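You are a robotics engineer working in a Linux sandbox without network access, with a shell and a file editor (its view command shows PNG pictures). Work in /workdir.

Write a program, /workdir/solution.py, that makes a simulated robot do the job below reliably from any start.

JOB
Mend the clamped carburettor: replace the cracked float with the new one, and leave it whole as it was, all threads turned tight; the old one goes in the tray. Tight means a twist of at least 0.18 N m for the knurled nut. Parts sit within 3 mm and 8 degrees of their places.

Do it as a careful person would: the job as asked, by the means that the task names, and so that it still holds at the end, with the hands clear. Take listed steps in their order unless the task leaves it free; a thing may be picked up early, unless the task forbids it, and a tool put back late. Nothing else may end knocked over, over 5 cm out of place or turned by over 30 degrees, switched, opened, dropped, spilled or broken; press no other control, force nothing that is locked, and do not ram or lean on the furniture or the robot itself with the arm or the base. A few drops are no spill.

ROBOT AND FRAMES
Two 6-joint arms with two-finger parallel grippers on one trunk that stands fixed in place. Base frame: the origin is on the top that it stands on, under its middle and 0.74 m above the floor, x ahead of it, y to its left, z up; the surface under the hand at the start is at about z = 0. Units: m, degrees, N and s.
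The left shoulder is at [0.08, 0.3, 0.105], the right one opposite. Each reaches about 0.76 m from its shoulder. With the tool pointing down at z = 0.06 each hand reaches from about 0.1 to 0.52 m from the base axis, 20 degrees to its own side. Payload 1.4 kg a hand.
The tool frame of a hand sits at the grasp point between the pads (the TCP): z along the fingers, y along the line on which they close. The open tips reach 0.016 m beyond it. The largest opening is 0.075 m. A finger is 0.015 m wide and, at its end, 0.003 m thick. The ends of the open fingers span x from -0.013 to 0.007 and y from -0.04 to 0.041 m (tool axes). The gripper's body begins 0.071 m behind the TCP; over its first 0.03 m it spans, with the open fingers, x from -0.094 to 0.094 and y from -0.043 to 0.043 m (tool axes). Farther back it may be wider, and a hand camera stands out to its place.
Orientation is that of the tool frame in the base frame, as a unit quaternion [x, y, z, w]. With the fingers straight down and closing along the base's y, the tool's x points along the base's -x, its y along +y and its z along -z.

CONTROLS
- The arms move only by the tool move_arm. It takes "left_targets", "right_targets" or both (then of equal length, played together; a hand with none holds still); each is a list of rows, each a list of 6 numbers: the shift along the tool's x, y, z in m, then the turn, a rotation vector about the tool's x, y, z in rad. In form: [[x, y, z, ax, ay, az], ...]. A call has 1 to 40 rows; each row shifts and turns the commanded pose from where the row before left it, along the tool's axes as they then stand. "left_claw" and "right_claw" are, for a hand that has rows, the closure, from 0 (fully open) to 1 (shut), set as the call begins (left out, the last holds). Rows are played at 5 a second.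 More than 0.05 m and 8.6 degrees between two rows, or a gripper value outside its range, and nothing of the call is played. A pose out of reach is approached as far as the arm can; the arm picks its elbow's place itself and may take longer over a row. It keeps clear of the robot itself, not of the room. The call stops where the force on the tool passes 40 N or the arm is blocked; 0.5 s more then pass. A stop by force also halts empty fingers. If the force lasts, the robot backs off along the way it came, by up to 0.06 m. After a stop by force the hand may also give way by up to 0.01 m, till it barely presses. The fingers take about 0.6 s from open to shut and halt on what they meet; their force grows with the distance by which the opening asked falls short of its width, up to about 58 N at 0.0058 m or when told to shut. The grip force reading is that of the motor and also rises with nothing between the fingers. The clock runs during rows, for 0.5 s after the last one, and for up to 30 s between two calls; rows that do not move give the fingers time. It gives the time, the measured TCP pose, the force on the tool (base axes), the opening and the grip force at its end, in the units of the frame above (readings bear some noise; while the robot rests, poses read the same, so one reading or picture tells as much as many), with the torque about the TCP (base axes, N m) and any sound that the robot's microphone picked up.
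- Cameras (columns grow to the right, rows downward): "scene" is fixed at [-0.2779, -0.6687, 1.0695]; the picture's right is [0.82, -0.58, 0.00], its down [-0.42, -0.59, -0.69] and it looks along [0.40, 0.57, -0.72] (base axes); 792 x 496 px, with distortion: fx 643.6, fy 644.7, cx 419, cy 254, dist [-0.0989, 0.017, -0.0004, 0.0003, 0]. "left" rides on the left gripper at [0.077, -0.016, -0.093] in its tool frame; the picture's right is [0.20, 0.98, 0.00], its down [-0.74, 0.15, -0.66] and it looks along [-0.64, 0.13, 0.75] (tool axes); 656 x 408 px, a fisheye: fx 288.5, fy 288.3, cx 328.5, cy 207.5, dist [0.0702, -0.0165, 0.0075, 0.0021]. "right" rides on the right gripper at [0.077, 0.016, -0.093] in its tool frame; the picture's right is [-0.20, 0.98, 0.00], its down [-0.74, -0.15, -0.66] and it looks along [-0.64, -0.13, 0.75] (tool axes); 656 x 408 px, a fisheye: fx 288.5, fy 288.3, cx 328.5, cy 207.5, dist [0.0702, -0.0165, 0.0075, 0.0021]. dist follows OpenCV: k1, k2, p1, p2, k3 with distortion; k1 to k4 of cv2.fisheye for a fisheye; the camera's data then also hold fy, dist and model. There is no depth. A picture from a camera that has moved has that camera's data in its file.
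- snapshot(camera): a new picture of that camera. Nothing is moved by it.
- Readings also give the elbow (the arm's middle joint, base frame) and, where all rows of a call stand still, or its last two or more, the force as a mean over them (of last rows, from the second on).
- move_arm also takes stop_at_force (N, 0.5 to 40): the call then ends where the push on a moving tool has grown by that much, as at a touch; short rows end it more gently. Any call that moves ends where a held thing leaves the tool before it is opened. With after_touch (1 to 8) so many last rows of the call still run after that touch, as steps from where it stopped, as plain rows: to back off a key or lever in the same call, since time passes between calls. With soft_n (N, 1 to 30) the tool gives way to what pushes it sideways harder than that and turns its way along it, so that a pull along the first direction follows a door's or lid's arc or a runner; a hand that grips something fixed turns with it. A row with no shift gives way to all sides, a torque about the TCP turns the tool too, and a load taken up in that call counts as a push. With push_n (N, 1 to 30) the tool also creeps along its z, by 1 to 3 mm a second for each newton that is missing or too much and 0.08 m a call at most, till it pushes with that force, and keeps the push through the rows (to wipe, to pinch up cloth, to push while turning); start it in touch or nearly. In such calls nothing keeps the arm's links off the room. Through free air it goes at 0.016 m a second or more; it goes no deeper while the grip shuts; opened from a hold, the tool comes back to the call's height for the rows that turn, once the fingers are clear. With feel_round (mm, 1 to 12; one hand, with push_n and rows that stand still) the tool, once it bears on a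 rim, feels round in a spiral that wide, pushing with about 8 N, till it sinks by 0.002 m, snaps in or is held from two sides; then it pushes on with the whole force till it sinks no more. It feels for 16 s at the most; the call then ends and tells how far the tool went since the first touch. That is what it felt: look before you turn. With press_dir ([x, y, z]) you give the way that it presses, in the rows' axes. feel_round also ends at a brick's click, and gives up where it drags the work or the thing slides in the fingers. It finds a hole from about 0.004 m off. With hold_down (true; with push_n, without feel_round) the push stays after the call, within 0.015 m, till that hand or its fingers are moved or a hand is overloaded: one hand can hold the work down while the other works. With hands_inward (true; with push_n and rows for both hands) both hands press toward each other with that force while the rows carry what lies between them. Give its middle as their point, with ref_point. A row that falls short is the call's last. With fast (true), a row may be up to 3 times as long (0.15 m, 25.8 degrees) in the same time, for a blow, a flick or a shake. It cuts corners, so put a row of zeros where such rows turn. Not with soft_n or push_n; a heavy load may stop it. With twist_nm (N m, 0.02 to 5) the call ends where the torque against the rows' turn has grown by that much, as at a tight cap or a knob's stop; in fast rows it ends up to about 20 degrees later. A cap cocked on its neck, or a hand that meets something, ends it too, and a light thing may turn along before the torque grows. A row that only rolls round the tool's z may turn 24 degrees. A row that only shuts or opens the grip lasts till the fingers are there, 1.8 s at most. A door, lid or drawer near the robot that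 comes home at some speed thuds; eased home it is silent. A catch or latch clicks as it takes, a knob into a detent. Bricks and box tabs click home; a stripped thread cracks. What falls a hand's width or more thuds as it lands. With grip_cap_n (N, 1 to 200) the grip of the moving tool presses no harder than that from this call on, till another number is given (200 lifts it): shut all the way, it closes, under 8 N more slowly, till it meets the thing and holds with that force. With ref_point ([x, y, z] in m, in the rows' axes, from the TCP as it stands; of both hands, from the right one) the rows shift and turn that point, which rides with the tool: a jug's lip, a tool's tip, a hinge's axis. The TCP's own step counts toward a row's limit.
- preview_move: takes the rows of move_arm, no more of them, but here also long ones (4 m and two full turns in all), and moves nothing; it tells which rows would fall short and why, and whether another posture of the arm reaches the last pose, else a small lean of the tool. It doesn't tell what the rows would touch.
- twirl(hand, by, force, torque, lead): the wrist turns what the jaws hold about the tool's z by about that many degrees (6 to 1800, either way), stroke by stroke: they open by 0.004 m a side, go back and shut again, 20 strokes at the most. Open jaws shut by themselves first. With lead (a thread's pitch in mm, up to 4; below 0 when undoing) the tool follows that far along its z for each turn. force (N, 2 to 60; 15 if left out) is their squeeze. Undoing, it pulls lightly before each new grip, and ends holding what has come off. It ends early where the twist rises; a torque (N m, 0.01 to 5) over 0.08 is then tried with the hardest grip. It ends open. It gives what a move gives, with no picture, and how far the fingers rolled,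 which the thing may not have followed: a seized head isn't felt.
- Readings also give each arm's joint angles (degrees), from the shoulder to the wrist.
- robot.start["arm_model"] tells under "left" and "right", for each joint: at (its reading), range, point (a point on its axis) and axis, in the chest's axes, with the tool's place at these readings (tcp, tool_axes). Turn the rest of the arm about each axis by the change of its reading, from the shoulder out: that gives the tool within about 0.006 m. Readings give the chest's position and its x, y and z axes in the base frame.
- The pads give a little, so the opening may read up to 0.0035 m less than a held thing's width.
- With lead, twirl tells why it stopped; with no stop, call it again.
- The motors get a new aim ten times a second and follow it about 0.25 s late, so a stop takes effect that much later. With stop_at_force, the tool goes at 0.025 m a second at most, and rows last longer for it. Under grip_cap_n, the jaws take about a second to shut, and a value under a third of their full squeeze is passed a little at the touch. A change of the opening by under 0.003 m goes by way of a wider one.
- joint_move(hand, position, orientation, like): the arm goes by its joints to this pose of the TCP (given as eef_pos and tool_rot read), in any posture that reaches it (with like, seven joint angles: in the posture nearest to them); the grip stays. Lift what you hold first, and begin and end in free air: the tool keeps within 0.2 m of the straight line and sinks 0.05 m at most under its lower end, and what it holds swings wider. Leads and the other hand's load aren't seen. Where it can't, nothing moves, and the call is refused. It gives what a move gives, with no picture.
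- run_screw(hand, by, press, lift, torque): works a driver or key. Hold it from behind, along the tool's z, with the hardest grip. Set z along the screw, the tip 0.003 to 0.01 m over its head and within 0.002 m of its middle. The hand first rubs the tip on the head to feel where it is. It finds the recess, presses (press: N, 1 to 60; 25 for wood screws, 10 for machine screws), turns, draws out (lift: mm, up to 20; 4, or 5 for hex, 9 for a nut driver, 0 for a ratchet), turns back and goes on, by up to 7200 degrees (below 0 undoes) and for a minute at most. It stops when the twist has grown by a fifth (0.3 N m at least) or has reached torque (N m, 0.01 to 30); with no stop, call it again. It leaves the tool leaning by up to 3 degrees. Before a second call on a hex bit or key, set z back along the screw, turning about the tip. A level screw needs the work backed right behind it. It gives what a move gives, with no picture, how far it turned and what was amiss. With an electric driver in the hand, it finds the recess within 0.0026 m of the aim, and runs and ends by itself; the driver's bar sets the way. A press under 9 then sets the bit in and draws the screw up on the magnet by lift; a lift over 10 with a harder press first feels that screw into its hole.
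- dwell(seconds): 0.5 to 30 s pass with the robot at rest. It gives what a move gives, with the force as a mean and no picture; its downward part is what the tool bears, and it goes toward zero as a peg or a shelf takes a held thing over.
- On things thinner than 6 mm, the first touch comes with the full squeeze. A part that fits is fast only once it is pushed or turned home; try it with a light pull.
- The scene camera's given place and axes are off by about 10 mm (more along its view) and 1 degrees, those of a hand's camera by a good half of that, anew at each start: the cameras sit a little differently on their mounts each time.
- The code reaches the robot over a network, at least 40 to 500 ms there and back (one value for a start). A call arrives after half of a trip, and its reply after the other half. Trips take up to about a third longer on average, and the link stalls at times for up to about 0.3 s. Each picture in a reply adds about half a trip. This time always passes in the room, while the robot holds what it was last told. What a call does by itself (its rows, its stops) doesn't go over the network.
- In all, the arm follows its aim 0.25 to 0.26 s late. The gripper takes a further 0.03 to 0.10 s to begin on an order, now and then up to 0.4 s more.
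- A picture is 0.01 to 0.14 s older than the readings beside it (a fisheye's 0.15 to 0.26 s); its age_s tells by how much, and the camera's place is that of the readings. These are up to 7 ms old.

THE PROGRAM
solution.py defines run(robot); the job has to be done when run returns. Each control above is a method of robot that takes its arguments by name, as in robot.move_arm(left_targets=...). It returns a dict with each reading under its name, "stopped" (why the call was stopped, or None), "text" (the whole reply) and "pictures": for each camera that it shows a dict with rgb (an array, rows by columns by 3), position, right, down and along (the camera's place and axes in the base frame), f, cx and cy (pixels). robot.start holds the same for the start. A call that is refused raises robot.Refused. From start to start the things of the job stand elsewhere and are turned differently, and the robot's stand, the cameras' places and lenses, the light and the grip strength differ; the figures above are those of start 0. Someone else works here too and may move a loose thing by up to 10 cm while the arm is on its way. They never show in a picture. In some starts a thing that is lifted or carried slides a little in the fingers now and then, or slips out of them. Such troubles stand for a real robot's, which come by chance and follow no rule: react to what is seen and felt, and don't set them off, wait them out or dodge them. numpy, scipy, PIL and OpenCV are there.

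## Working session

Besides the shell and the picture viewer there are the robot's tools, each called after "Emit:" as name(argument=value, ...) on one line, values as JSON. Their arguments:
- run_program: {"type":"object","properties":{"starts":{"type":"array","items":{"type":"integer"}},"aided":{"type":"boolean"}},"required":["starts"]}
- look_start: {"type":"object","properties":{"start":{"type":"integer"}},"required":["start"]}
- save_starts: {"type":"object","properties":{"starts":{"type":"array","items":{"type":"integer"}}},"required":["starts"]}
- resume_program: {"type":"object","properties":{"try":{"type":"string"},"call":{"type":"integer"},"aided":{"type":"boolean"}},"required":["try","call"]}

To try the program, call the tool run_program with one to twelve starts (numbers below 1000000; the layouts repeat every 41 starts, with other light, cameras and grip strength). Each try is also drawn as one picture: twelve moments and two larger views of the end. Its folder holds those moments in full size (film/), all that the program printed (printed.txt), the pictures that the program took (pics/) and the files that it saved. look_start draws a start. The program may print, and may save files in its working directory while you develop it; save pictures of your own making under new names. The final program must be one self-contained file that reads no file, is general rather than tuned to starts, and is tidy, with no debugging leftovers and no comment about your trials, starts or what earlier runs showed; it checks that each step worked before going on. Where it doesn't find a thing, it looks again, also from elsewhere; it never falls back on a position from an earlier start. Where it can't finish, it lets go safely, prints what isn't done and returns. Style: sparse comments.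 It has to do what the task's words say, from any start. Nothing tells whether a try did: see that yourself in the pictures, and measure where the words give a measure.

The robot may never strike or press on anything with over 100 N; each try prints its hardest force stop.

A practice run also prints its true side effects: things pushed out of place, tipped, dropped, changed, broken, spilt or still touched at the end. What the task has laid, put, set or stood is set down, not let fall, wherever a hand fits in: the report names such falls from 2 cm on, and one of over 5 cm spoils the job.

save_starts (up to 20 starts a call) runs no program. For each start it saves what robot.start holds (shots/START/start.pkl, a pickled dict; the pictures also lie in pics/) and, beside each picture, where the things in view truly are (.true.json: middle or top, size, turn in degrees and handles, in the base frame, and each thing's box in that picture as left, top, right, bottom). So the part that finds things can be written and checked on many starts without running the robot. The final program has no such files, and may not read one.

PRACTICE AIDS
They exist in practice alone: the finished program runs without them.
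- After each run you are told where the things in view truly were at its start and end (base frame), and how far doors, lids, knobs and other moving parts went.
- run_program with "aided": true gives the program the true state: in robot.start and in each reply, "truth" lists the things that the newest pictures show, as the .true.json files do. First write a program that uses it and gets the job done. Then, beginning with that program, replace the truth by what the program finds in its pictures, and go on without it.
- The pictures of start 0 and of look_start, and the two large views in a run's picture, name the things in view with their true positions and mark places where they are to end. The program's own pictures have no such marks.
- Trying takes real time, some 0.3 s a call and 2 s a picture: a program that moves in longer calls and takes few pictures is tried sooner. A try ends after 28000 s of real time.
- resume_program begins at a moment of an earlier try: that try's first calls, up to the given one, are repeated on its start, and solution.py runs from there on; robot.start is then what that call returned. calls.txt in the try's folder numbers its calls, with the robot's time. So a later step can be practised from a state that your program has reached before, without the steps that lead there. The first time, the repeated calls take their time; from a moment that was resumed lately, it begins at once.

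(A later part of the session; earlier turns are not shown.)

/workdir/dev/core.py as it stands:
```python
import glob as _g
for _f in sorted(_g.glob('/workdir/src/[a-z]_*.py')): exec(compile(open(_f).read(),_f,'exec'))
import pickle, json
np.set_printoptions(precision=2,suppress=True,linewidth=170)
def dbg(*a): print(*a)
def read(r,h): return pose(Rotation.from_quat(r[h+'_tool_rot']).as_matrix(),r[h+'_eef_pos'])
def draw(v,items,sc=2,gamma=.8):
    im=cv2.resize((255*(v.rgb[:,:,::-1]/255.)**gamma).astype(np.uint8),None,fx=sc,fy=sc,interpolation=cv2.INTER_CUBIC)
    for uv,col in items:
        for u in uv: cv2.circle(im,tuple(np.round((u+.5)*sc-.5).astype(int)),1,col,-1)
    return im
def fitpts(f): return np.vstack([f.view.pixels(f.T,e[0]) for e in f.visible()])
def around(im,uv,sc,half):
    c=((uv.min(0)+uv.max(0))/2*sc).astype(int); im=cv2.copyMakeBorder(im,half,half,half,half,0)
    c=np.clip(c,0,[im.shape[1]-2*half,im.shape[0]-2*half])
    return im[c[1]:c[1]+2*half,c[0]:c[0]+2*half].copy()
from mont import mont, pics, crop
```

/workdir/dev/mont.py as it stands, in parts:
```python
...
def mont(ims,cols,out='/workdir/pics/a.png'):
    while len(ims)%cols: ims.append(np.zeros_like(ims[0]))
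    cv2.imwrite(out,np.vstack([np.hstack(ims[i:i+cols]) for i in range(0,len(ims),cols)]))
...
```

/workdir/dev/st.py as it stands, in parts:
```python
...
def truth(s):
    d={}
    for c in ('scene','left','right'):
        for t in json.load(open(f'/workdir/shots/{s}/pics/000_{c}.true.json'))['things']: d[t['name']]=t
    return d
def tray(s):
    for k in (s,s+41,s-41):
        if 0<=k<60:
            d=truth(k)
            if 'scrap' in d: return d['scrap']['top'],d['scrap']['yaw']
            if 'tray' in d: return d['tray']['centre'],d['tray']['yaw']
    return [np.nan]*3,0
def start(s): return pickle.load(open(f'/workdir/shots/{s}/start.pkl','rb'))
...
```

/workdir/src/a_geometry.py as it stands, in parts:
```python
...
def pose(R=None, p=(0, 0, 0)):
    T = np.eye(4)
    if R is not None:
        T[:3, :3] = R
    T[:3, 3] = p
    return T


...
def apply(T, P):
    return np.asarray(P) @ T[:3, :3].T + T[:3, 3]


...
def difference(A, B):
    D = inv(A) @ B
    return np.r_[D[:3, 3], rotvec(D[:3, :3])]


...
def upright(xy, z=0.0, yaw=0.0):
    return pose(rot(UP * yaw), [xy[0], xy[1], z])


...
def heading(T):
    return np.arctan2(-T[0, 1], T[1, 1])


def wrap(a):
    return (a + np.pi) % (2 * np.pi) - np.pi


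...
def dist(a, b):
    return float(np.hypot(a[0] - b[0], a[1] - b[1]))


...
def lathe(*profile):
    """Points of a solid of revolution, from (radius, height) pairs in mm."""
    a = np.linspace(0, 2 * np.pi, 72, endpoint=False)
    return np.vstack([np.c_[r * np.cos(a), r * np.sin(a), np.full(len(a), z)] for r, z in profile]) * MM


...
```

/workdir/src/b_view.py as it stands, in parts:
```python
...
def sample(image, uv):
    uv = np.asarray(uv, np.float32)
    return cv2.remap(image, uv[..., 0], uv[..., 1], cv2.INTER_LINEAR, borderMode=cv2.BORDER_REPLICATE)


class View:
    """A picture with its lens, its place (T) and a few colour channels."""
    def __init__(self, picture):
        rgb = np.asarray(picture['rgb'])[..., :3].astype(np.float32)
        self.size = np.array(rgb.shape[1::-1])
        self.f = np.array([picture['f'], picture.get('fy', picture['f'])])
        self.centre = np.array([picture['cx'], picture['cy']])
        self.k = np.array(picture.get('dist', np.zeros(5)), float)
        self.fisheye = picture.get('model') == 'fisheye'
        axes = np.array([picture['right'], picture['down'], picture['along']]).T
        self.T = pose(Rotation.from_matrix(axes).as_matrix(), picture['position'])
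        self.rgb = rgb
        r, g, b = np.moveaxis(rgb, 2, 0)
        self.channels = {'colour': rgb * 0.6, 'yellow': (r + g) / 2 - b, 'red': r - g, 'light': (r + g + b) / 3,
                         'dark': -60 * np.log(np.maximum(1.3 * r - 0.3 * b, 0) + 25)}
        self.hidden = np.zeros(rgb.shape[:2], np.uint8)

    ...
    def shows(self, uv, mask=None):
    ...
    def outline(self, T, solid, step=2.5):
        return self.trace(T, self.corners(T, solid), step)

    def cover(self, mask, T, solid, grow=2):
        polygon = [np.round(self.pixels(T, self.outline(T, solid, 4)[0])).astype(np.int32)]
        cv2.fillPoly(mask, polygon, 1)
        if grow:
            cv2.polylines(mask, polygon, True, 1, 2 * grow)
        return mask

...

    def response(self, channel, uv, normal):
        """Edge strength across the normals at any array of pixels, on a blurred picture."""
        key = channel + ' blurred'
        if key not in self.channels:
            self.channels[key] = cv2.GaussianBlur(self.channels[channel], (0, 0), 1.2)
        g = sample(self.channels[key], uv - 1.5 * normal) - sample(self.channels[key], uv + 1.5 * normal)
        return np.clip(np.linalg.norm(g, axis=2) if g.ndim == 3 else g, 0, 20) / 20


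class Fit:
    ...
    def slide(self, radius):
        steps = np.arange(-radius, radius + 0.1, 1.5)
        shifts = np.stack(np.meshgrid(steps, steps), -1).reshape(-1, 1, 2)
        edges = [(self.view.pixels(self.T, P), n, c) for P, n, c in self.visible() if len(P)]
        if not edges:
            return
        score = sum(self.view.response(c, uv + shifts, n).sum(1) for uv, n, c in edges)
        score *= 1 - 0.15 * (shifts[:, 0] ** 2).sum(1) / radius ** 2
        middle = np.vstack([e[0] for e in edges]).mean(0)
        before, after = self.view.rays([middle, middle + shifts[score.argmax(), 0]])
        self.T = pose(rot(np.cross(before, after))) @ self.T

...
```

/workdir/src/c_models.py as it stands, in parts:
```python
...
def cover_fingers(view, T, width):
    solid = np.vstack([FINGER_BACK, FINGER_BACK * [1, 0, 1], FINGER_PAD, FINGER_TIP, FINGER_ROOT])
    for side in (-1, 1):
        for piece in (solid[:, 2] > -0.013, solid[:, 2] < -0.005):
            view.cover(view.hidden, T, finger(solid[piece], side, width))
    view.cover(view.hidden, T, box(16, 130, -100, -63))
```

View /workdir/pics/a.png

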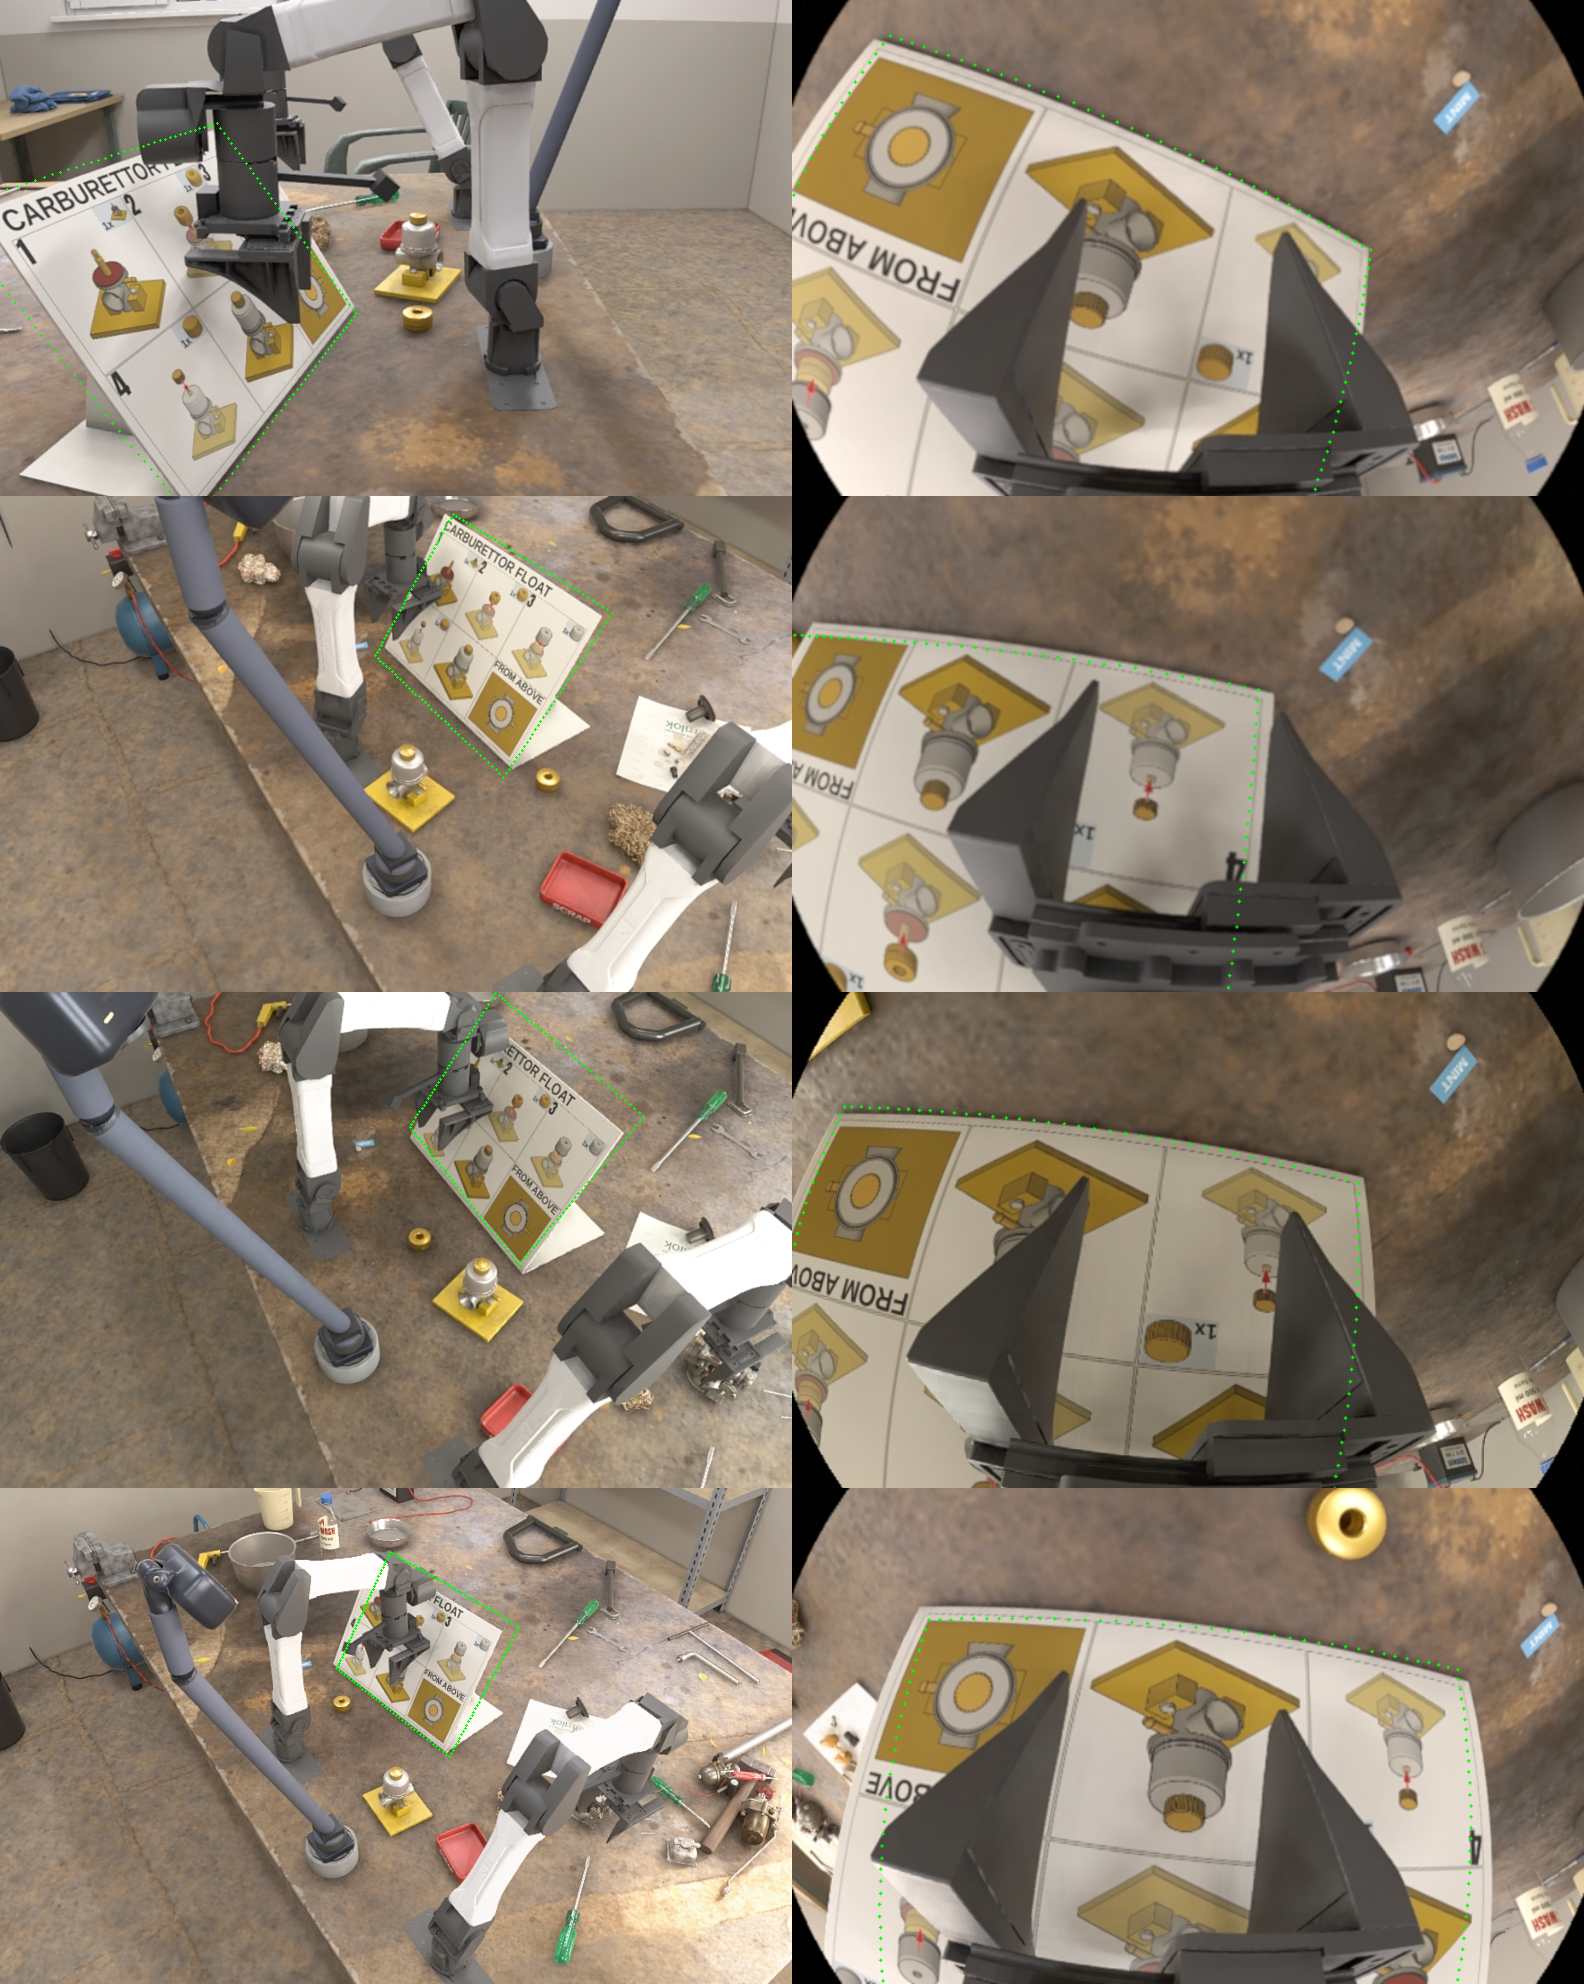

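```bash
cd /workdir; python - <<'E'
s=open('src/b_view.py').read()
s=s.replace("""        self.channels = {'colour': rgb * 0.6, 'yellow': (r + g) / 2 - b, 'red': r - g, 'light': (r + g + b) / 3,
                         'dark': -60 * np.log(np.maximum(1.3 * r - 0.3 * b, 0) + 25)}
""","""        total = r + g + b + 30
        self.channels = {'colour': rgb * 0.6, 'yellow': (r + g) / 2 - b, 'red': r - g, 'light': total / 3,
                         'gold': 300 * (g - b) / total, 'scarlet': 300 * (r + b - 2 * g) / total,
                         'pale': 60 * np.log(b + 25), 'dark': -60 * np.log(np.maximum(1.3 * r - 0.3 * b, 0) + 25)}
""")
s=s.replace("""    def response(self, channel, uv, normal):
        \"\"\"Edge strength across the normals at any array of pixels, on a blurred picture.\"\"\"
        key = channel + ' blurred'
        if key not in self.channels:
            self.channels[key] = cv2.GaussianBlur(self.channels[channel], (0, 0), 1.2)
        g = sample(self.channels[key], uv - 1.5 * normal) - sample(self.channels[key], uv + 1.5 * normal)
        return np.clip(np.linalg.norm(g, axis=2) if g.ndim == 3 else g, 0, 20) / 20
""","""    def contrast(self, channel, inside, outside):
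        key = channel + ' blurred'
        if key not in self.channels:
            self.channels[key] = cv2.GaussianBlur(self.channels[channel], (0, 0), 1.0)
        g = sample(self.channels[key], inside) - sample(self.channels[key], outside)
        return np.linalg.norm(g, axis=2) if g.ndim == 3 else g
""")
s=s.replace("""        score = sum(self.view.response(c, uv + shifts, n).sum(1) for uv, n, c in edges)
""","""        score = sum(np.clip(self.view.contrast(c, uv + shifts - 1.5 * n, uv + shifts + 1.5 * n), 0, 20).sum(1)
                    for uv, n, c in edges)
""")
open('src/b_view.py','w').write(s)
E
cat > src/d_search.py <<'E'


# ---------------------------------------------------------------- searching

def frame(length, width, height, margin):
    """Pairs of points just inside and just outside a level rectangle (mm)."""
    t = np.linspace(-0.8, 0.8, 6)
    sides = [(np.c_[t, np.full(6, s)], (0, s)) for s in (-1, 1)] + [(np.c_[np.full(6, s), t], (s, 0)) for s in (-1, 1)]
    return [np.vstack([np.c_[p * [length / 2, width / 2] + np.multiply(n, way * margin), np.full(6, height)]
                       for p, n in sides]) * MM for way in (-1, 1)]


def ring(radius, near, far, margin):
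    """Such pairs round a drum that is seen from +x, with the heights of its near and far outline."""
    a = np.linspace(0, 2 * np.pi, 14, endpoint=False)
    z = far + (near - far) * np.clip(0.5 + 2 * np.cos(a), 0, 1)
    return [np.c_[r * np.cos(a), r * np.sin(a), z] * MM for r in (radius - margin, radius + margin)]


def grid(centre, half, step):
    x, y = (c + np.arange(-h, h + 1e-9, step) for c, h in zip(centre, np.broadcast_to(half, 2)))
    return np.stack(np.meshgrid(x, y), -1).reshape(-1, 2)


def likeness(view, pattern, xy, yaw):
    """How well a pattern of contrasts shows at each of many places on the bench, from -1 to 1."""
    if yaw is None:
        yaw = np.arctan2(*(view.T[:2, 3] - xy).T[::-1])
    turn = np.exp(1j * np.broadcast_to(yaw, len(xy)))[:, None]
    score = 0
    for channel, full, weight, pair in pattern:
        pixels = []
        for P in pair:
            flat = (P[:, 0] + 1j * P[:, 1]) * turn + (xy[:, :1] + 1j * xy[:, 1:])
            pixels.append(view.pixels(inv(view.T), np.dstack([flat.real, flat.imag, P[:, 2] + 0 * flat.real])))
        seen = view.shows(pixels[0]) & view.shows(pixels[1])
        score += weight * (np.clip(view.contrast(channel, *pixels) / full, -1, 1) * seen).mean(1)
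    return score


def sweep(views, pattern, places, yaws=(None,), count=3):
    """The best few (score, pose) of a pattern among the places."""
    chunks = np.array_split(places, 1 + len(places) // 4000)
    score = np.array([np.concatenate([sum(likeness(v, pattern, xy, yaw) for v in views) for xy in chunks])
                      for yaw in yaws])
    best, which, found = score.max(0) / len(views), score.argmax(0), []
    for _ in range(count):
        i = best.argmax()
        found.append((best[i], upright(places[i], 0, yaws[which[i]] or 0)))
        best[np.linalg.norm(places - places[i], axis=1) < 0.025] = -1
    return found


LEAFLET_WIDTH, LEAFLET_DEPTH, LEAFLET_HEIGHT = 0.42, 0.175, 0.262
LEAFLET = np.array([(x * LEAFLET_WIDTH / 2, y, z) for x in (-1, 1)
                    for y, z in ((0, 0), (LEAFLET_DEPTH, LEAFLET_HEIGHT), (0.193, 0))])
LEANING = pose(rot([np.arctan2(LEAFLET_HEIGHT, LEAFLET_DEPTH), 0, 0]), [0, LEAFLET_DEPTH / 2, LEAFLET_HEIGHT / 2])
LEAFLET_PATTERN = [('pale', 15, 0.5, [apply(LEANING, P) for P in frame(420, 315, 0, m)]) for m in (8, 16)]
PLATE_PATTERN = [('gold', 30, 1, frame(120, 100, 5, 9))]
TRAY_PATTERN = [('scarlet', 40, 1, frame(110, 90, 12, 12))]
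NEW_PATTERN = [('gold', 30, 1, ring(20, 1, 20, 4))]
BENCH = (0.24, 0.0), (0.22, 0.46)
E
cd dev; cat > t1.py <<'E'
from st import *
import time,sys
for s in range(60):
    st=start(s); d=truth(s); t0=time.time()
    v=View(st['pictures']['scene']); l=View(st['pictures']['left']); cover_fingers(l,inv(l.T)@read(st,'left'),.075)
    (sc,T),=sweep([v,l],LEAFLET_PATTERN,grid((.33,.2),(.13,.25),.01),np.arange(-126,-53,4)*DEG,1)
    out='%2d leaf %.2f'%(s,sc)
    if 'carburettor leaflet' in d:
        L=d['carburettor leaflet']; TL=upright(L['centre'],0,L['yaw']*DEG)@pose(None,[0,-.0965,0]); e=difference(TL,T); out+=' %4d %4d %3d'%(e[0]*1e3,e[1]*1e3,e[5]/DEG)
    else: out+='    ?    ?   ?'
    v.cover(v.hidden,inv(v.T)@T,LEAFLET,0); t1=time.time()
    r=sweep([v],PLATE_PATTERN,grid(*BENCH,.008),np.arange(0,180,15)*DEG); c=d['clamped carburettor']
    out+=' | carb %.2f %.2f err %3d %4d'%(r[0][0],r[1][0],dist(r[0][1][:3,3],c['centre'])*1e3,wrap(2*(heading(r[0][1])-c['yaw']*DEG))/2/DEG); t2=time.time()
    W=r[0][1]; v.cover(v.hidden,inv(v.T)@W,box(125,105,0,10)); v.cover(v.hidden,inv(v.T)@W,lathe((45,0),(30,100),(15,118)))
    r=sweep([v],TRAY_PATTERN,grid(*BENCH,.012),np.arange(0,180,20)*DEG); out+=' | tray %.2f %.2f err %3.0f'%(r[0][0],r[1][0],dist(r[0][1][:3,3],tray(s)[0])*1e3); t3=time.time()
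    r=sweep([v],NEW_PATTERN,grid(*BENCH,.003)); out+=' | new '+' '.join('%.2f/%3d'%(a,dist(b[:3,3],d['new float']['centre'])*1e3) for a,b in r)
    print(out,' t %.1f %.1f %.1f %.1f'%(t1-t0,t2-t1,t3-t2,time.time()-t3),flush=True)
E
python t1.py
```

```text
 0 leaf 0.41  -36    3  -3 | carb 0.68 0.54 err  14    4 | tray 0.81 0.50 err  26 | new 0.78/ 21 0.52/759 0.33/741  t 0.7 0.4 0.1 0.1
 1 leaf 0.30  147    1  -3 | carb 0.86 0.48 err  14   -3 | tray 1.00 0.50 err  13 | new 1.00/ 15 0.36/233 0.29/215  t 0.6 0.3 0.1 0.1
 2 leaf 0.34   68    0  -3 | carb 0.80 0.58 err  10   -3 | tray 0.85 0.56 err  22 | new 1.00/  7 0.31/ 34 0.27/ 33  t 0.6 0.3 0.1 0.1
 3 leaf 0.33  111    3   0 | carb 0.72 0.66 err  15    7 | tray 0.35 0.33 err nan | new 0.70/ 15 0.43/ 20 0.33/ 73  t 0.6 0.3 0.1 0.1
 4 leaf 0.43   -1  -10   0 | carb 0.88 0.52 err   8   -3 | tray 1.00 0.63 err  17 | new 0.97/ 12 0.40/642 0.33/727  t 0.6 0.3 0.1 0.1
 5 leaf 0.34    5  -10  -1 | carb 0.96 0.47 err  13   -4 | tray 1.00 0.62 err  17 | new 0.89/  8 0.28/203 0.23/207  t 0.6 0.3 0.1 0.1
 6 leaf 0.37    3   -6  -1 | carb 0.73 0.51 err  27  -88 | tray 0.56 0.34 err  39 | new 0.75/ 10 0.40/531 0.36/ 29  t 0.6 0.3 0.1 0.1
 7 leaf 0.33    0    6  -4 | carb 0.71 0.58 err   3   -3 | tray 0.91 0.59 err   6 | new 1.00/  5 0.35/ 27 0.27/264  t 0.6 0.3 0.1 0.1
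 8 leaf 0.29    ?    ?   ? | carb 0.87 0.58 err  59    4 | tray 0.96 0.69 err  54 | new 0.85/ 67 0.71/167 0.69/656  t 0.6 0.3 0.1 0.1
 9 leaf 0.33    ?    ?   ? | carb 0.88 0.43 err  30    6 | tray 0.80 0.57 err  32 | new 0.97/ 24 0.28/256 0.23/ 45  t 0.6 0.3 0.1 0.1
10 leaf 0.30  -77   69  36 | carb 0.88 0.66 err  23    3 | tray 0.58 0.46 err  12 | new 0.98/ 17 0.74/182 0.73/128  t 0.6 0.3 0.1 0.1
11 leaf 0.30  105  -20 -12 | carb 0.66 0.43 err  13    6 | tray 0.98 0.61 err  13 | new 0.64/ 12 0.31/318 0.30/ 36  t 0.6 0.3 0.1 0.1
12 leaf 0.32  151  105   1 | carb 0.81 0.57 err  15   13 | tray 0.80 0.65 err  26 | new 0.87/ 17 0.71/166 0.70/187  t 0.6 0.3 0.1 0.1
13 leaf 0.28    0    6  -2 | carb 0.78 0.61 err  10   12 | tray 0.71 0.62 err  21 | new 0.94/ 13 0.38/180 0.34/475  t 0.6 0.3 0.1 0.1
14 leaf 0.28   -2  -40   4 | carb 0.91 0.51 err  34   -4 | tray 0.97 0.73 err  34 | new 1.00/ 33 0.30/ 39 0.27/220  t 0.6 0.3 0.1 0.1
15 leaf 0.44   14  -16   1 | carb 0.81 0.50 err  11    1 | tray 1.00 0.55 err  17 | new 0.92/  9 0.31/228 0.18/297  t 0.6 0.3 0.1 0.1
16 leaf 0.36    ?    ?   ? | carb 0.76 0.56 err   3    3 | tray 0.87 0.49 err  21 | new 0.98/  3 0.36/ 36 0.34/ 34  t 0.6 0.3 0.1 0.1
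17 leaf 0.35   23    1   0 | carb 0.89 0.43 err  24    7 | tray 1.00 0.66 err  24 | new 0.95/ 23 0.28/135 0.22/ 48  t 0.6 0.3 0.1 0.1
18 leaf 0.28  209   51  12 | carb 0.91 0.58 err  15   89 | tray 0.62 0.47 err  35 | new 0.79/ 39 0.50/253 0.37/173  t 0.6 0.3 0.1 0.1
19 leaf 0.33    2  -44   5 | carb 0.92 0.46 err  37   -1 | tray 1.00 0.65 err  38 | new 0.86/ 34 0.56/543 0.30/558  t 0.6 0.3 0.1 0.1
20 leaf 0.33    9   17   6 | carb 0.90 0.47 err   6   -1 | tray 1.00 0.63 err  14 | new 1.00/ 11 0.48/106 0.41/120  t 0.5 0.3 0.1 0.1
21 leaf 0.29  175   64  28 | carb 0.78 0.43 err   5    4 | tray 0.53 0.50 err  44 | new 1.00/ 10 0.70/164 0.38/ 16  t 0.5 0.3 0.1 0.1
22 leaf 0.36   -8   12   1 | carb 0.90 0.41 err   9    0 | tray 1.00 0.45 err  15 | new 1.00/  5 0.27/ 30 0.24/150  t 0.5 0.3 0.1 0.1
23 leaf 0.37    4    2   1 | carb 0.82 0.50 err  15   -1 | tray 1.00 0.55 err  10 | new 0.92/ 10 0.24/334 0.22/375  t 0.5 0.3 0.1 0.1
24 leaf 0.30  -33  -99  15 | carb 0.91 0.53 err  17    4 | tray 1.00 0.50 err  15 | new 0.72/176 0.66/222 0.57/ 20  t 0.5 0.3 0.1 0.1
25 leaf 0.30  -24    1   0 | carb 0.96 0.46 err  21    1 | tray 1.00 0.64 err  25 | new 0.68/ 19 0.28/296 0.23/366  t 0.5 0.3 0.1 0.1
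26 leaf 0.36   70    6  -2 | carb 0.88 0.55 err   8  -89 | tray 0.75 0.56 err  29 | new 0.93/ 33 0.35/ 86 0.32/  9  t 0.5 0.3 0.1 0.1
27 leaf 0.30  -42  -31  33 | carb 0.76 0.68 err  21    2 | tray 1.00 0.56 err  23 | new 1.00/ 23 0.59/122 0.46/189  t 0.5 0.3 0.1 0.1
28 leaf 0.34  360   89  31 | carb 0.59 0.53 err  30    6 | tray 0.89 0.61 err  28 | new 0.79/ 36 0.64/ 76 0.63/198  t 0.5 0.3 0.1 0.1
29 leaf 0.25    7   78  29 | carb 0.69 0.68 err  17   11 | tray 0.90 0.46 err   1 | new 0.97/ 25 0.79/241 0.77/170  t 0.5 0.3 0.1 0.1
30 leaf 0.45  -20   46  14 | carb 0.86 0.60 err  11  -85 | tray 0.96 0.69 err  26 | new 0.97/ 34 0.47/174 0.45/463  t 0.6 0.3 0.1 0.1
31 leaf 0.26   73  -21 -36 | carb 0.62 0.38 err  21    9 | tray 0.45 0.44 err nan | new 0.98/ 23 0.53/182 0.33/207  t 0.5 0.3 0.1 0.1
32 leaf 0.33    6   -6   2 | carb 0.95 0.43 err   0    0 | tray 0.99 0.61 err   6 | new 0.99/  4 0.29/ 60 0.26/175  t 0.6 0.3 0.1 0.1
33 leaf 0.33    2  -23   2 | carb 0.93 0.47 err  11   -1 | tray 1.00 0.61 err  18 | new 1.00/ 13 0.38/612 0.29/586  t 0.6 0.3 0.1 0.1
34 leaf 0.30    0   -5   0 | carb 0.99 0.49 err   3    4 | tray 1.00 0.60 err   8 | new 1.00/  3 0.28/293 0.26/175  t 0.5 0.3 0.1 0.1
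35 leaf 0.28  123  147   4 | carb 0.60 0.56 err 273   22 | tray 0.98 0.58 err  11 | new 1.00/ 11 0.67/217 0.66/113  t 0.5 0.3 0.1 0.1
36 leaf 0.49   24    1   0 | carb 0.94 0.48 err  18    1 | tray 1.00 0.73 err  25 | new 0.94/ 13 0.36/439 0.24/473  t 0.5 0.3 0.1 0.1
37 leaf 0.32  207  -43   1 | carb 0.82 0.61 err  47  -86 | tray 0.95 0.60 err  30 | new 0.97/ 39 0.54/414 0.54/399  t 0.5 0.3 0.1 0.1
38 leaf 0.39  -55   -2  -4 | carb 0.82 0.55 err  19    0 | tray 1.00 0.55 err  16 | new 0.90/ 16 0.30/483 0.28/ 39  t 0.5 0.3 0.1 0.1
39 leaf 0.44    0  -13  -2 | carb 0.92 0.51 err   2   -8 | tray 1.00 0.64 err  10 | new 0.85/  5 0.38/655 0.28/569  t 0.5 0.3 0.1 0.1
40 leaf 0.32   -8   10  -1 | carb 0.96 0.44 err  10    0 | tray 1.00 0.58 err  10 | new 0.96/ 11 0.25/206 0.20/202  t 0.4 0.2 0.1 0.1
41 leaf 0.33   88   38  29 | carb 0.69 0.61 err  27    4 | tray 0.71 0.53 err  43 | new 0.46/ 42 0.32/243 0.24/195  t 0.4 0.2 0.1 0.1
42 leaf 0.33  145  131  16 | carb 0.81 0.63 err  15   86 | tray 0.42 0.40 err   6 | new 0.84/  4 0.68/241 0.62/194  t 0.5 0.3 0.1 0.1
43 leaf 0.42  -11  -11  -3 | carb 0.95 0.46 err  11   -3 | tray 1.00 0.54 err  20 | new 0.92/ 16 0.40/426 0.36/404  t 0.5 0.3 0.1 0.1
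44 leaf 0.25  234  201   3 | carb 0.77 0.47 err  28    7 | tray 0.65 0.38 err nan | new 0.67/211 0.65/ 22 0.55/161  t 0.5 0.3 0.1 0.1
45 leaf 0.41   -4  -19   0 | carb 0.92 0.58 err  14   -3 | tray 1.00 0.57 err  23 | new 0.91/ 15 0.53/673 0.28/669  t 0.5 0.3 0.1 0.1
46 leaf 0.29   57  -25  -9 | carb 0.80 0.51 err   5   11 | tray 0.93 0.52 err   4 | new 0.79/  4 0.36/233 0.31/433  t 0.5 0.3 0.1 0.1
47 leaf 0.38   13   -4   3 | carb 0.96 0.50 err  31    1 | tray 0.97 0.56 err  41 | new 0.97/ 31 0.27/537 0.26/ 58  t 0.5 0.3 0.1 0.1
48 leaf 0.35   79   -3   0 | carb 0.75 0.63 err  15   -3 | tray 0.57 0.53 err  30 | new 0.71/ 17 0.36/ 43 0.34/293  t 0.5 0.3 0.1 0.1
49 leaf 0.35    ?    ?   ? | carb 0.91 0.53 err  16    4 | tray 1.00 0.51 err  17 | new 0.98/ 22 0.38/ 29 0.35/ 53  t 0.5 0.3 0.1 0.1
50 leaf 0.30    ?    ?   ? | carb 0.58 0.42 err   2   -9 | tray 0.96 0.59 err  12 | new 0.60/  7 0.30/261 0.22/ 31  t 0.5 0.3 0.1 0.1
51 leaf 0.32  101  122 -14 | carb 0.92 0.56 err  30    3 | tray 0.71 0.52 err  12 | new 0.96/ 34 0.71/ 91 0.69/116  t 0.5 0.3 0.1 0.1
52 leaf 0.24  199   94   3 | carb 0.94 0.72 err  26    6 | tray 1.00 0.81 err  35 | new 0.99/ 26 0.77/159 0.73/ 89  t 0.5 0.3 0.1 0.1
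53 leaf 0.38   27    0   1 | carb 0.78 0.54 err  17   -1 | tray 0.97 0.54 err  23 | new 0.99/ 24 0.31/ 35 0.28/372  t 0.5 0.3 0.1 0.1
54 leaf 0.32  -50    8  -2 | carb 0.95 0.42 err  18   -3 | tray 1.00 0.62 err   6 | new 0.97/ 18 0.58/185 0.49/217  t 0.5 0.3 0.1 0.1
55 leaf 0.31    0   30  11 | carb 0.71 0.63 err   9   -4 | tray 0.83 0.61 err  16 | new 0.74/  9 0.62/248 0.35/203  t 0.5 0.3 0.1 0.1
56 leaf 0.40   14   -6   1 | carb 0.91 0.48 err  11    1 | tray 1.00 0.58 err  19 | new 1.00/ 11 0.33/253 0.22/313  t 0.5 0.3 0.1 0.1
57 leaf 0.33    ?    ?   ? | carb 0.81 0.53 err  19    3 | tray 1.00 0.47 err  16 | new 1.00/ 18 0.30/380 0.26/ 26  t 0.5 0.3 0.1 0.1
58 leaf 0.28   79   87  -3 | carb 0.85 0.53 err  31    7 | tray 0.43 0.42 err  68 | new 0.89/ 30 0.75/248 0.70/186  t 0.4 0.2 0.1 0.1
59 leaf 0.36  -14    8  -3 | carb 0.91 0.60 err   4    0 | tray 0.77 0.62 err   1 | new 0.62/ 18 0.26/ 18 0.24/195  t 0.4 0.3 0.1 0.1
```

```bash
cd /workdir/dev; cat > t2.py <<'E'
from st import *
ims=[]
for s in (32,34,40,22):
    st=start(s); d=truth(s); L=d['carburettor leaflet']; TL=upright(L['centre'],0,L['yaw']*DEG)@pose(None,[0,-.0965,0])
    v=View(st['pictures']['scene'])
    x,y=np.meshgrid(np.arange(-260,260),np.arange(200,-200,-1)); P=np.dstack([x,y,0*x])*MM
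    im=sample(v.rgb,v.pixels(inv(v.T)@TL@LEANING,P))[:,:,::-1].astype(np.uint8).copy()
    cv2.rectangle(im,(50,43),(470,357),(0,255,0),1); ims.append(im)
mont(ims,2)
E
python t2.py
```

```text
(no output)
```

View /workdir/pics/a.png

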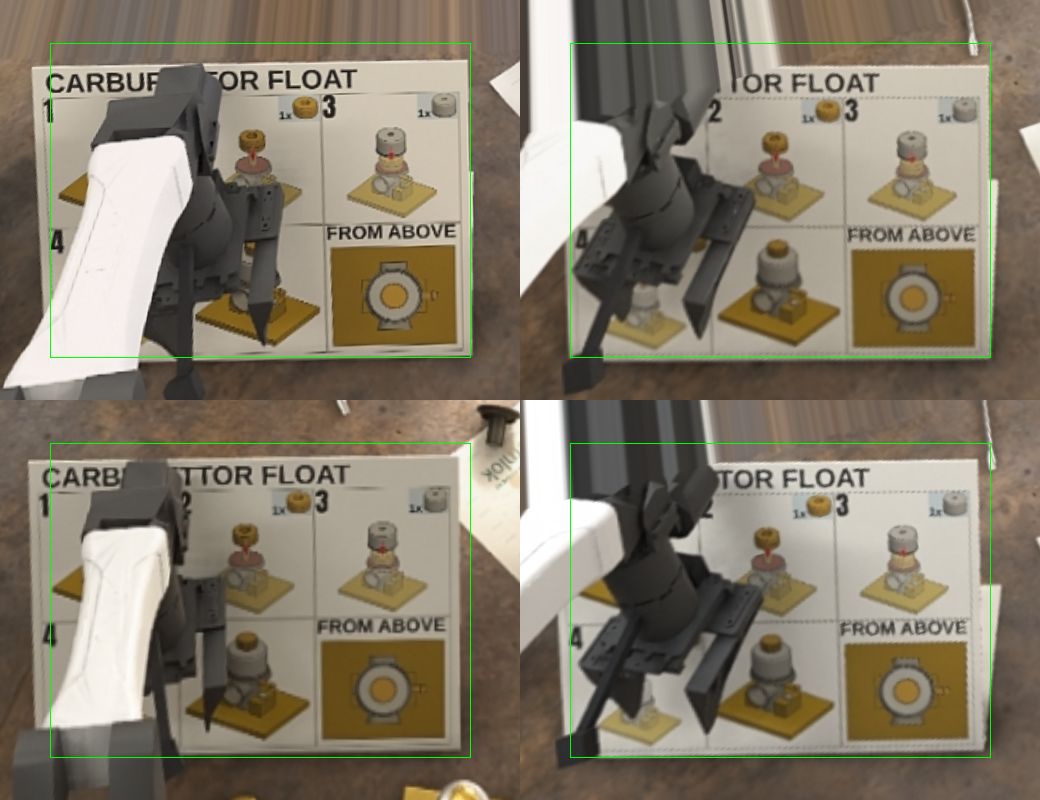

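```bash
cd /workdir; python - <<'E'
s=open('src/d_search.py').read()
a=s.index("LEAFLET_WIDTH,"); b=s.index("PLATE_PATTERN")
s=s[:a]+"""def on_leaflet(pair, x, y):
    return [apply(pose(rot([60 * DEG, 0, 0]), UP * 8 * MM), P + [x * MM, y * MM, 0]) for P in pair]


LEAFLET = np.array([(x, y, z) for x in (-210, 210) for y, z in ((-3, 0), (145, 265), (190, 0))]) * MM
LEAFLET_PATTERN = [('pale', 25, 0.5, on_leaflet(frame(420, 290, 0, 9), 0, 145)),
                   ('gold', 60, 0.25, on_leaflet(frame(122, 98, 0, 8), 135, 59)),
                   ('pale', 60, 0.25, on_leaflet(frame(122, 98, 0, 8), 135, 59)[::-1])]
"""+s[b:]
open('src/d_search.py','w').write(s)
E
cd dev; sed -i 's/sweep(\[v,l\],LEAFLET_PATTERN/sweep([v],LEAFLET_PATTERN/' t1.py; python t1.py | cut -c1-130
```

```text
 0 leaf 0.70  -16    0   1 | carb 0.68 0.54 err  14    4 | tray 0.81 0.50 err  26 | new 0.78/ 21 0.52/759 0.33/741  t 0.4 0.4 0.1 
 1 leaf 0.58   -2    8   1 | carb 0.90 0.48 err  20   -3 | tray 1.00 0.50 err  13 | new 1.00/ 15 0.29/215 0.28/201  t 0.3 0.3 0.1 
 2 leaf 0.63   -1   -1   1 | carb 0.80 0.58 err  10   -3 | tray 0.85 0.56 err  22 | new 1.00/  7 0.31/ 34 0.27/ 33  t 0.3 0.3 0.1 
 3 leaf 0.50   -2    3   0 | carb 0.77 0.66 err  15    7 | tray 0.35 0.33 err nan | new 0.70/ 15 0.43/ 20 0.33/ 73  t 0.3 0.3 0.1 
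 4 leaf 0.63   -1  -10   0 | carb 0.88 0.52 err   8   -3 | tray 1.00 0.63 err  17 | new 0.97/ 12 0.40/642 0.33/727  t 0.3 0.3 0.1 
 5 leaf 0.81    4    0  -1 | carb 0.96 0.47 err  13   -4 | tray 1.00 0.62 err  17 | new 0.89/  8 0.28/203 0.23/207  t 0.3 0.3 0.1 
 6 leaf 0.69    3   -6  -1 | carb 0.73 0.51 err  27  -88 | tray 0.56 0.34 err  39 | new 0.75/ 10 0.40/531 0.36/ 29  t 0.3 0.3 0.1 
 7 leaf 0.62    9   -3   3 | carb 0.71 0.58 err   3   -3 | tray 0.91 0.59 err   6 | new 1.00/  5 0.35/ 27 0.27/264  t 0.3 0.3 0.1 
 8 leaf 0.56    ?    ?   ? | carb 0.87 0.58 err  59    4 | tray 0.96 0.69 err  54 | new 0.85/ 67 0.69/656 0.49/641  t 0.3 0.3 0.1 
 9 leaf 0.60    ?    ?   ? | carb 0.88 0.47 err  30    6 | tray 0.80 0.57 err  32 | new 0.97/ 24 0.28/256 0.23/ 45  t 0.4 0.3 0.1 
10 leaf 0.77   13   -9   1 | carb 0.88 0.66 err  23    3 | tray 0.58 0.46 err  12 | new 0.98/ 17 0.31/ 16 0.30/ 54  t 0.3 0.3 0.1 
11 leaf 0.70   -6   14  -1 | carb 0.84 0.48 err  13    6 | tray 0.98 0.61 err  13 | new 0.84/ 12 0.33/ 36 0.26/340  t 0.3 0.3 0.1 
12 leaf 0.66  -22    1   1 | carb 0.81 0.57 err  15   13 | tray 0.80 0.65 err  26 | new 0.87/ 17 0.58/586 0.41/579  t 0.3 0.3 0.1 
13 leaf 0.65  -10   -3   1 | carb 0.78 0.61 err  10   12 | tray 0.71 0.62 err  21 | new 0.94/ 13 0.38/180 0.34/475  t 0.3 0.3 0.1 
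14 leaf 0.71  -19  -26   1 | carb 0.91 0.51 err  34   -4 | tray 0.97 0.73 err  34 | new 1.00/ 33 0.30/ 39 0.27/220  t 0.3 0.3 0.1 
15 leaf 0.65   14   -6   1 | carb 0.81 0.50 err  11    1 | tray 1.00 0.55 err  17 | new 0.92/  9 0.31/228 0.18/297  t 0.3 0.3 0.1 
16 leaf 0.62    ?    ?   ? | carb 0.76 0.56 err   3    3 | tray 0.87 0.49 err  21 | new 0.98/  3 0.36/ 36 0.34/ 34  t 0.3 0.3 0.1 
17 leaf 0.76   24   11  -3 | carb 0.89 0.43 err  24    7 | tray 1.00 0.66 err  24 | new 0.95/ 23 0.28/135 0.22/ 48  t 0.3 0.3 0.1 
18 leaf 0.61  -23   17   4 | carb 0.91 0.58 err  15   89 | tray 0.62 0.47 err  35 | new 0.79/ 39 0.37/173 0.28/129  t 0.3 0.3 0.1 
19 leaf 0.55   -4  -32   0 | carb 0.92 0.46 err  37   -1 | tray 1.00 0.65 err  38 | new 0.86/ 34 0.56/543 0.30/558  t 0.3 0.3 0.1 
20 leaf 0.72    0  -12  -1 | carb 0.90 0.47 err   6   -1 | tray 1.00 0.63 err  14 | new 1.00/ 11 0.40/651 0.31/573  t 0.3 0.3 0.1 
21 leaf 0.63   15   -5   0 | carb 0.78 0.43 err   5    4 | tray 0.53 0.50 err  44 | new 1.00/ 10 0.38/ 16 0.26/ 45  t 0.3 0.3 0.1 
22 leaf 0.80   -9    2   1 | carb 0.90 0.41 err   9    0 | tray 1.00 0.45 err  15 | new 1.00/  5 0.27/ 30 0.24/150  t 0.3 0.3 0.1 
23 leaf 0.59   -5    2   1 | carb 0.82 0.50 err  15   -1 | tray 1.00 0.55 err  10 | new 0.92/ 10 0.24/334 0.22/375  t 0.3 0.3 0.1 
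24 leaf 0.59   15   -3  -1 | carb 0.91 0.53 err  17    4 | tray 1.00 0.50 err  15 | new 1.00/ 17 0.28/213 0.23/215  t 0.3 0.3 0.1 
25 leaf 0.69  -14    1   0 | carb 0.96 0.46 err  21    1 | tray 1.00 0.64 err  25 | new 0.68/ 19 0.28/296 0.23/366  t 0.4 0.3 0.1 
26 leaf 0.70  -29    7   2 | carb 0.88 0.55 err   8  -89 | tray 0.75 0.56 err  29 | new 0.93/ 33 0.35/ 86 0.32/  9  t 0.3 0.3 0.1 
27 leaf 0.68  -10   27  -2 | carb 0.76 0.68 err  21    2 | tray 1.00 0.56 err  23 | new 1.00/ 23 0.35/ 51 0.29/ 16  t 0.3 0.3 0.1 
28 leaf 0.71   -1  -34  -1 | carb 0.59 0.53 err  30    6 | tray 0.89 0.61 err  28 | new 0.79/ 36 0.52/616 0.36/605  t 0.3 0.3 0.1 
29 leaf 0.64   14   -2  -2 | carb 0.69 0.48 err  17   11 | tray 0.90 0.46 err   1 | new 0.97/ 25 0.28/239 0.28/  4  t 0.3 0.3 0.1 
30 leaf 0.79  -31   17   2 | carb 0.86 0.60 err  11  -85 | tray 0.96 0.69 err  26 | new 0.97/ 34 0.45/463 0.37/163  t 0.3 0.3 0.1 
31 leaf 0.54   24  -10   2 | carb 0.79 0.50 err  17    9 | tray 0.45 0.44 err nan | new 0.98/ 23 0.27/  3 0.22/158  t 0.3 0.3 0.1 
32 leaf 0.71    6   -6   2 | carb 0.95 0.43 err   0    0 | tray 0.99 0.61 err   6 | new 0.99/  4 0.29/ 60 0.26/175  t 0.3 0.3 0.1 
33 leaf 0.68   -6    6   2 | carb 0.93 0.47 err  11   -1 | tray 1.00 0.61 err  18 | new 1.00/ 13 0.38/612 0.29/586  t 0.3 0.3 0.1 
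34 leaf 0.71    0   -5   0 | carb 0.99 0.49 err   3    4 | tray 1.00 0.60 err   8 | new 1.00/  3 0.28/293 0.26/175  t 0.3 0.3 0.1 
35 leaf 0.77    5  -14   1 | carb 0.56 0.52 err  60   67 | tray 0.98 0.58 err  11 | new 0.42/153 0.40/226 0.39/398  t 0.3 0.3 0.1 
36 leaf 0.73   14   11  -3 | carb 0.94 0.48 err  18    1 | tray 1.00 0.73 err  25 | new 0.94/ 13 0.36/439 0.24/473  t 0.3 0.3 0.1 
37 leaf 0.63  -12  -46   1 | carb 0.82 0.61 err  47  -86 | tray 0.95 0.60 err  30 | new 0.97/ 39 0.54/399 0.43/389  t 0.3 0.3 0.1 
38 leaf 0.62   -5  -12   0 | carb 0.82 0.55 err  19    0 | tray 1.00 0.55 err  16 | new 0.90/ 16 0.30/483 0.27/ 41  t 0.3 0.3 0.1 
39 leaf 0.64   10    6  -2 | carb 0.92 0.51 err   2   -8 | tray 1.00 0.64 err  10 | new 0.85/  5 0.38/655 0.28/569  t 0.3 0.3 0.1 
40 leaf 0.72  -17    9  -1 | carb 0.96 0.44 err  10    0 | tray 1.00 0.58 err  10 | new 0.96/ 11 0.25/206 0.20/202  t 0.3 0.3 0.1 
41 leaf 0.65  -24   21   1 | carb 0.69 0.61 err  27    4 | tray 0.71 0.53 err  43 | new 0.83/ 40 0.28/  8 0.24/195  t 0.3 0.3 0.1 
42 leaf 0.54    7   -1   1 | carb 0.81 0.52 err  15   86 | tray 0.42 0.40 err   6 | new 0.84/  4 0.41/ 33 0.32/557  t 0.3 0.3 0.1 
43 leaf 0.74   -1  -11   1 | carb 0.95 0.46 err  11   -3 | tray 1.00 0.54 err  20 | new 0.92/ 16 0.40/426 0.36/404  t 0.3 0.3 0.1 
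44 leaf 0.49    2   25   0 | carb 0.77 0.47 err  28    7 | tray 0.65 0.38 err nan | new 0.65/ 22 0.43/ 35 0.41/606  t 0.3 0.3 0.1 
45 leaf 0.70   10   -3   4 | carb 0.92 0.58 err  14   -3 | tray 1.00 0.57 err  23 | new 0.91/ 15 0.53/673 0.28/669  t 0.3 0.3 0.1 
46 leaf 0.67    4    0  -1 | carb 0.80 0.51 err   5   11 | tray 0.93 0.52 err   4 | new 1.00/  4 0.36/233 0.32/ 25  t 0.3 0.3 0.1 
47 leaf 0.78    5   34  -1 | carb 0.96 0.50 err  31    1 | tray 0.97 0.56 err  41 | new 0.97/ 31 0.27/537 0.26/ 58  t 0.3 0.3 0.1 
48 leaf 0.61  -10  -13   3 | carb 0.75 0.63 err  15   -3 | tray 0.57 0.53 err  30 | new 0.71/ 17 0.35/ 43 0.30/376  t 0.3 0.3 0.1 
49 leaf 0.74    ?    ?   ? | carb 0.91 0.53 err  16    4 | tray 1.00 0.51 err  17 | new 0.98/ 22 0.38/ 29 0.35/ 53  t 0.3 0.3 0.1 
50 leaf 0.45    ?    ?   ? | carb 0.86 0.53 err   2   -9 | tray 0.96 0.59 err  12 | new 0.91/  7 0.32/ 35 0.22/ 31  t 0.3 0.3 0.1 
51 leaf 0.64   24  -29   1 | carb 0.92 0.49 err  30    3 | tray 0.71 0.52 err  12 | new 0.96/ 34 0.27/ 12 0.26/430  t 0.3 0.3 0.1 
52 leaf 0.71   25  -24   3 | carb 0.94 0.54 err  26    6 | tray 1.00 0.81 err  35 | new 0.99/ 26 0.23/267 0.23/318  t 0.3 0.3 0.1 
53 leaf 0.80   18   19  -2 | carb 0.78 0.54 err  17   -1 | tray 0.97 0.54 err  23 | new 0.99/ 24 0.31/ 35 0.28/372  t 0.3 0.3 0.1 
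54 leaf 0.51   10   16  -2 | carb 0.95 0.42 err  18   -3 | tray 1.00 0.62 err   6 | new 0.97/ 18 0.23/261 0.23/154  t 0.4 0.3 0.1 
55 leaf 0.34    6    9   0 | carb 0.71 0.63 err   9   -4 | tray 0.83 0.61 err  16 | new 0.74/  9 0.30/626 0.28/ 21  t 0.3 0.3 0.1 
56 leaf 0.64    4   -7  -2 | carb 0.91 0.48 err  11    1 | tray 1.00 0.58 err  19 | new 1.00/ 11 0.33/253 0.22/313  t 0.3 0.3 0.1 
57 leaf 0.57    ?    ?   ? | carb 0.81 0.53 err  19    3 | tray 1.00 0.47 err  16 | new 1.00/ 18 0.30/380 0.26/ 26  t 0.4 0.3 0.1 
58 leaf 0.57   32  -19   0 | carb 0.85 0.49 err  31    7 | tray 0.43 0.42 err  68 | new 0.89/ 30 0.31/533 0.27/535  t 0.4 0.3 0.1 
59 leaf 0.64  -14    8   0 | carb 0.91 0.60 err   4    0 | tray 0.77 0.62 err   1 | new 0.62/ 18 0.26/ 18 0.24/195  t 0.3 0.3 0.1 
```

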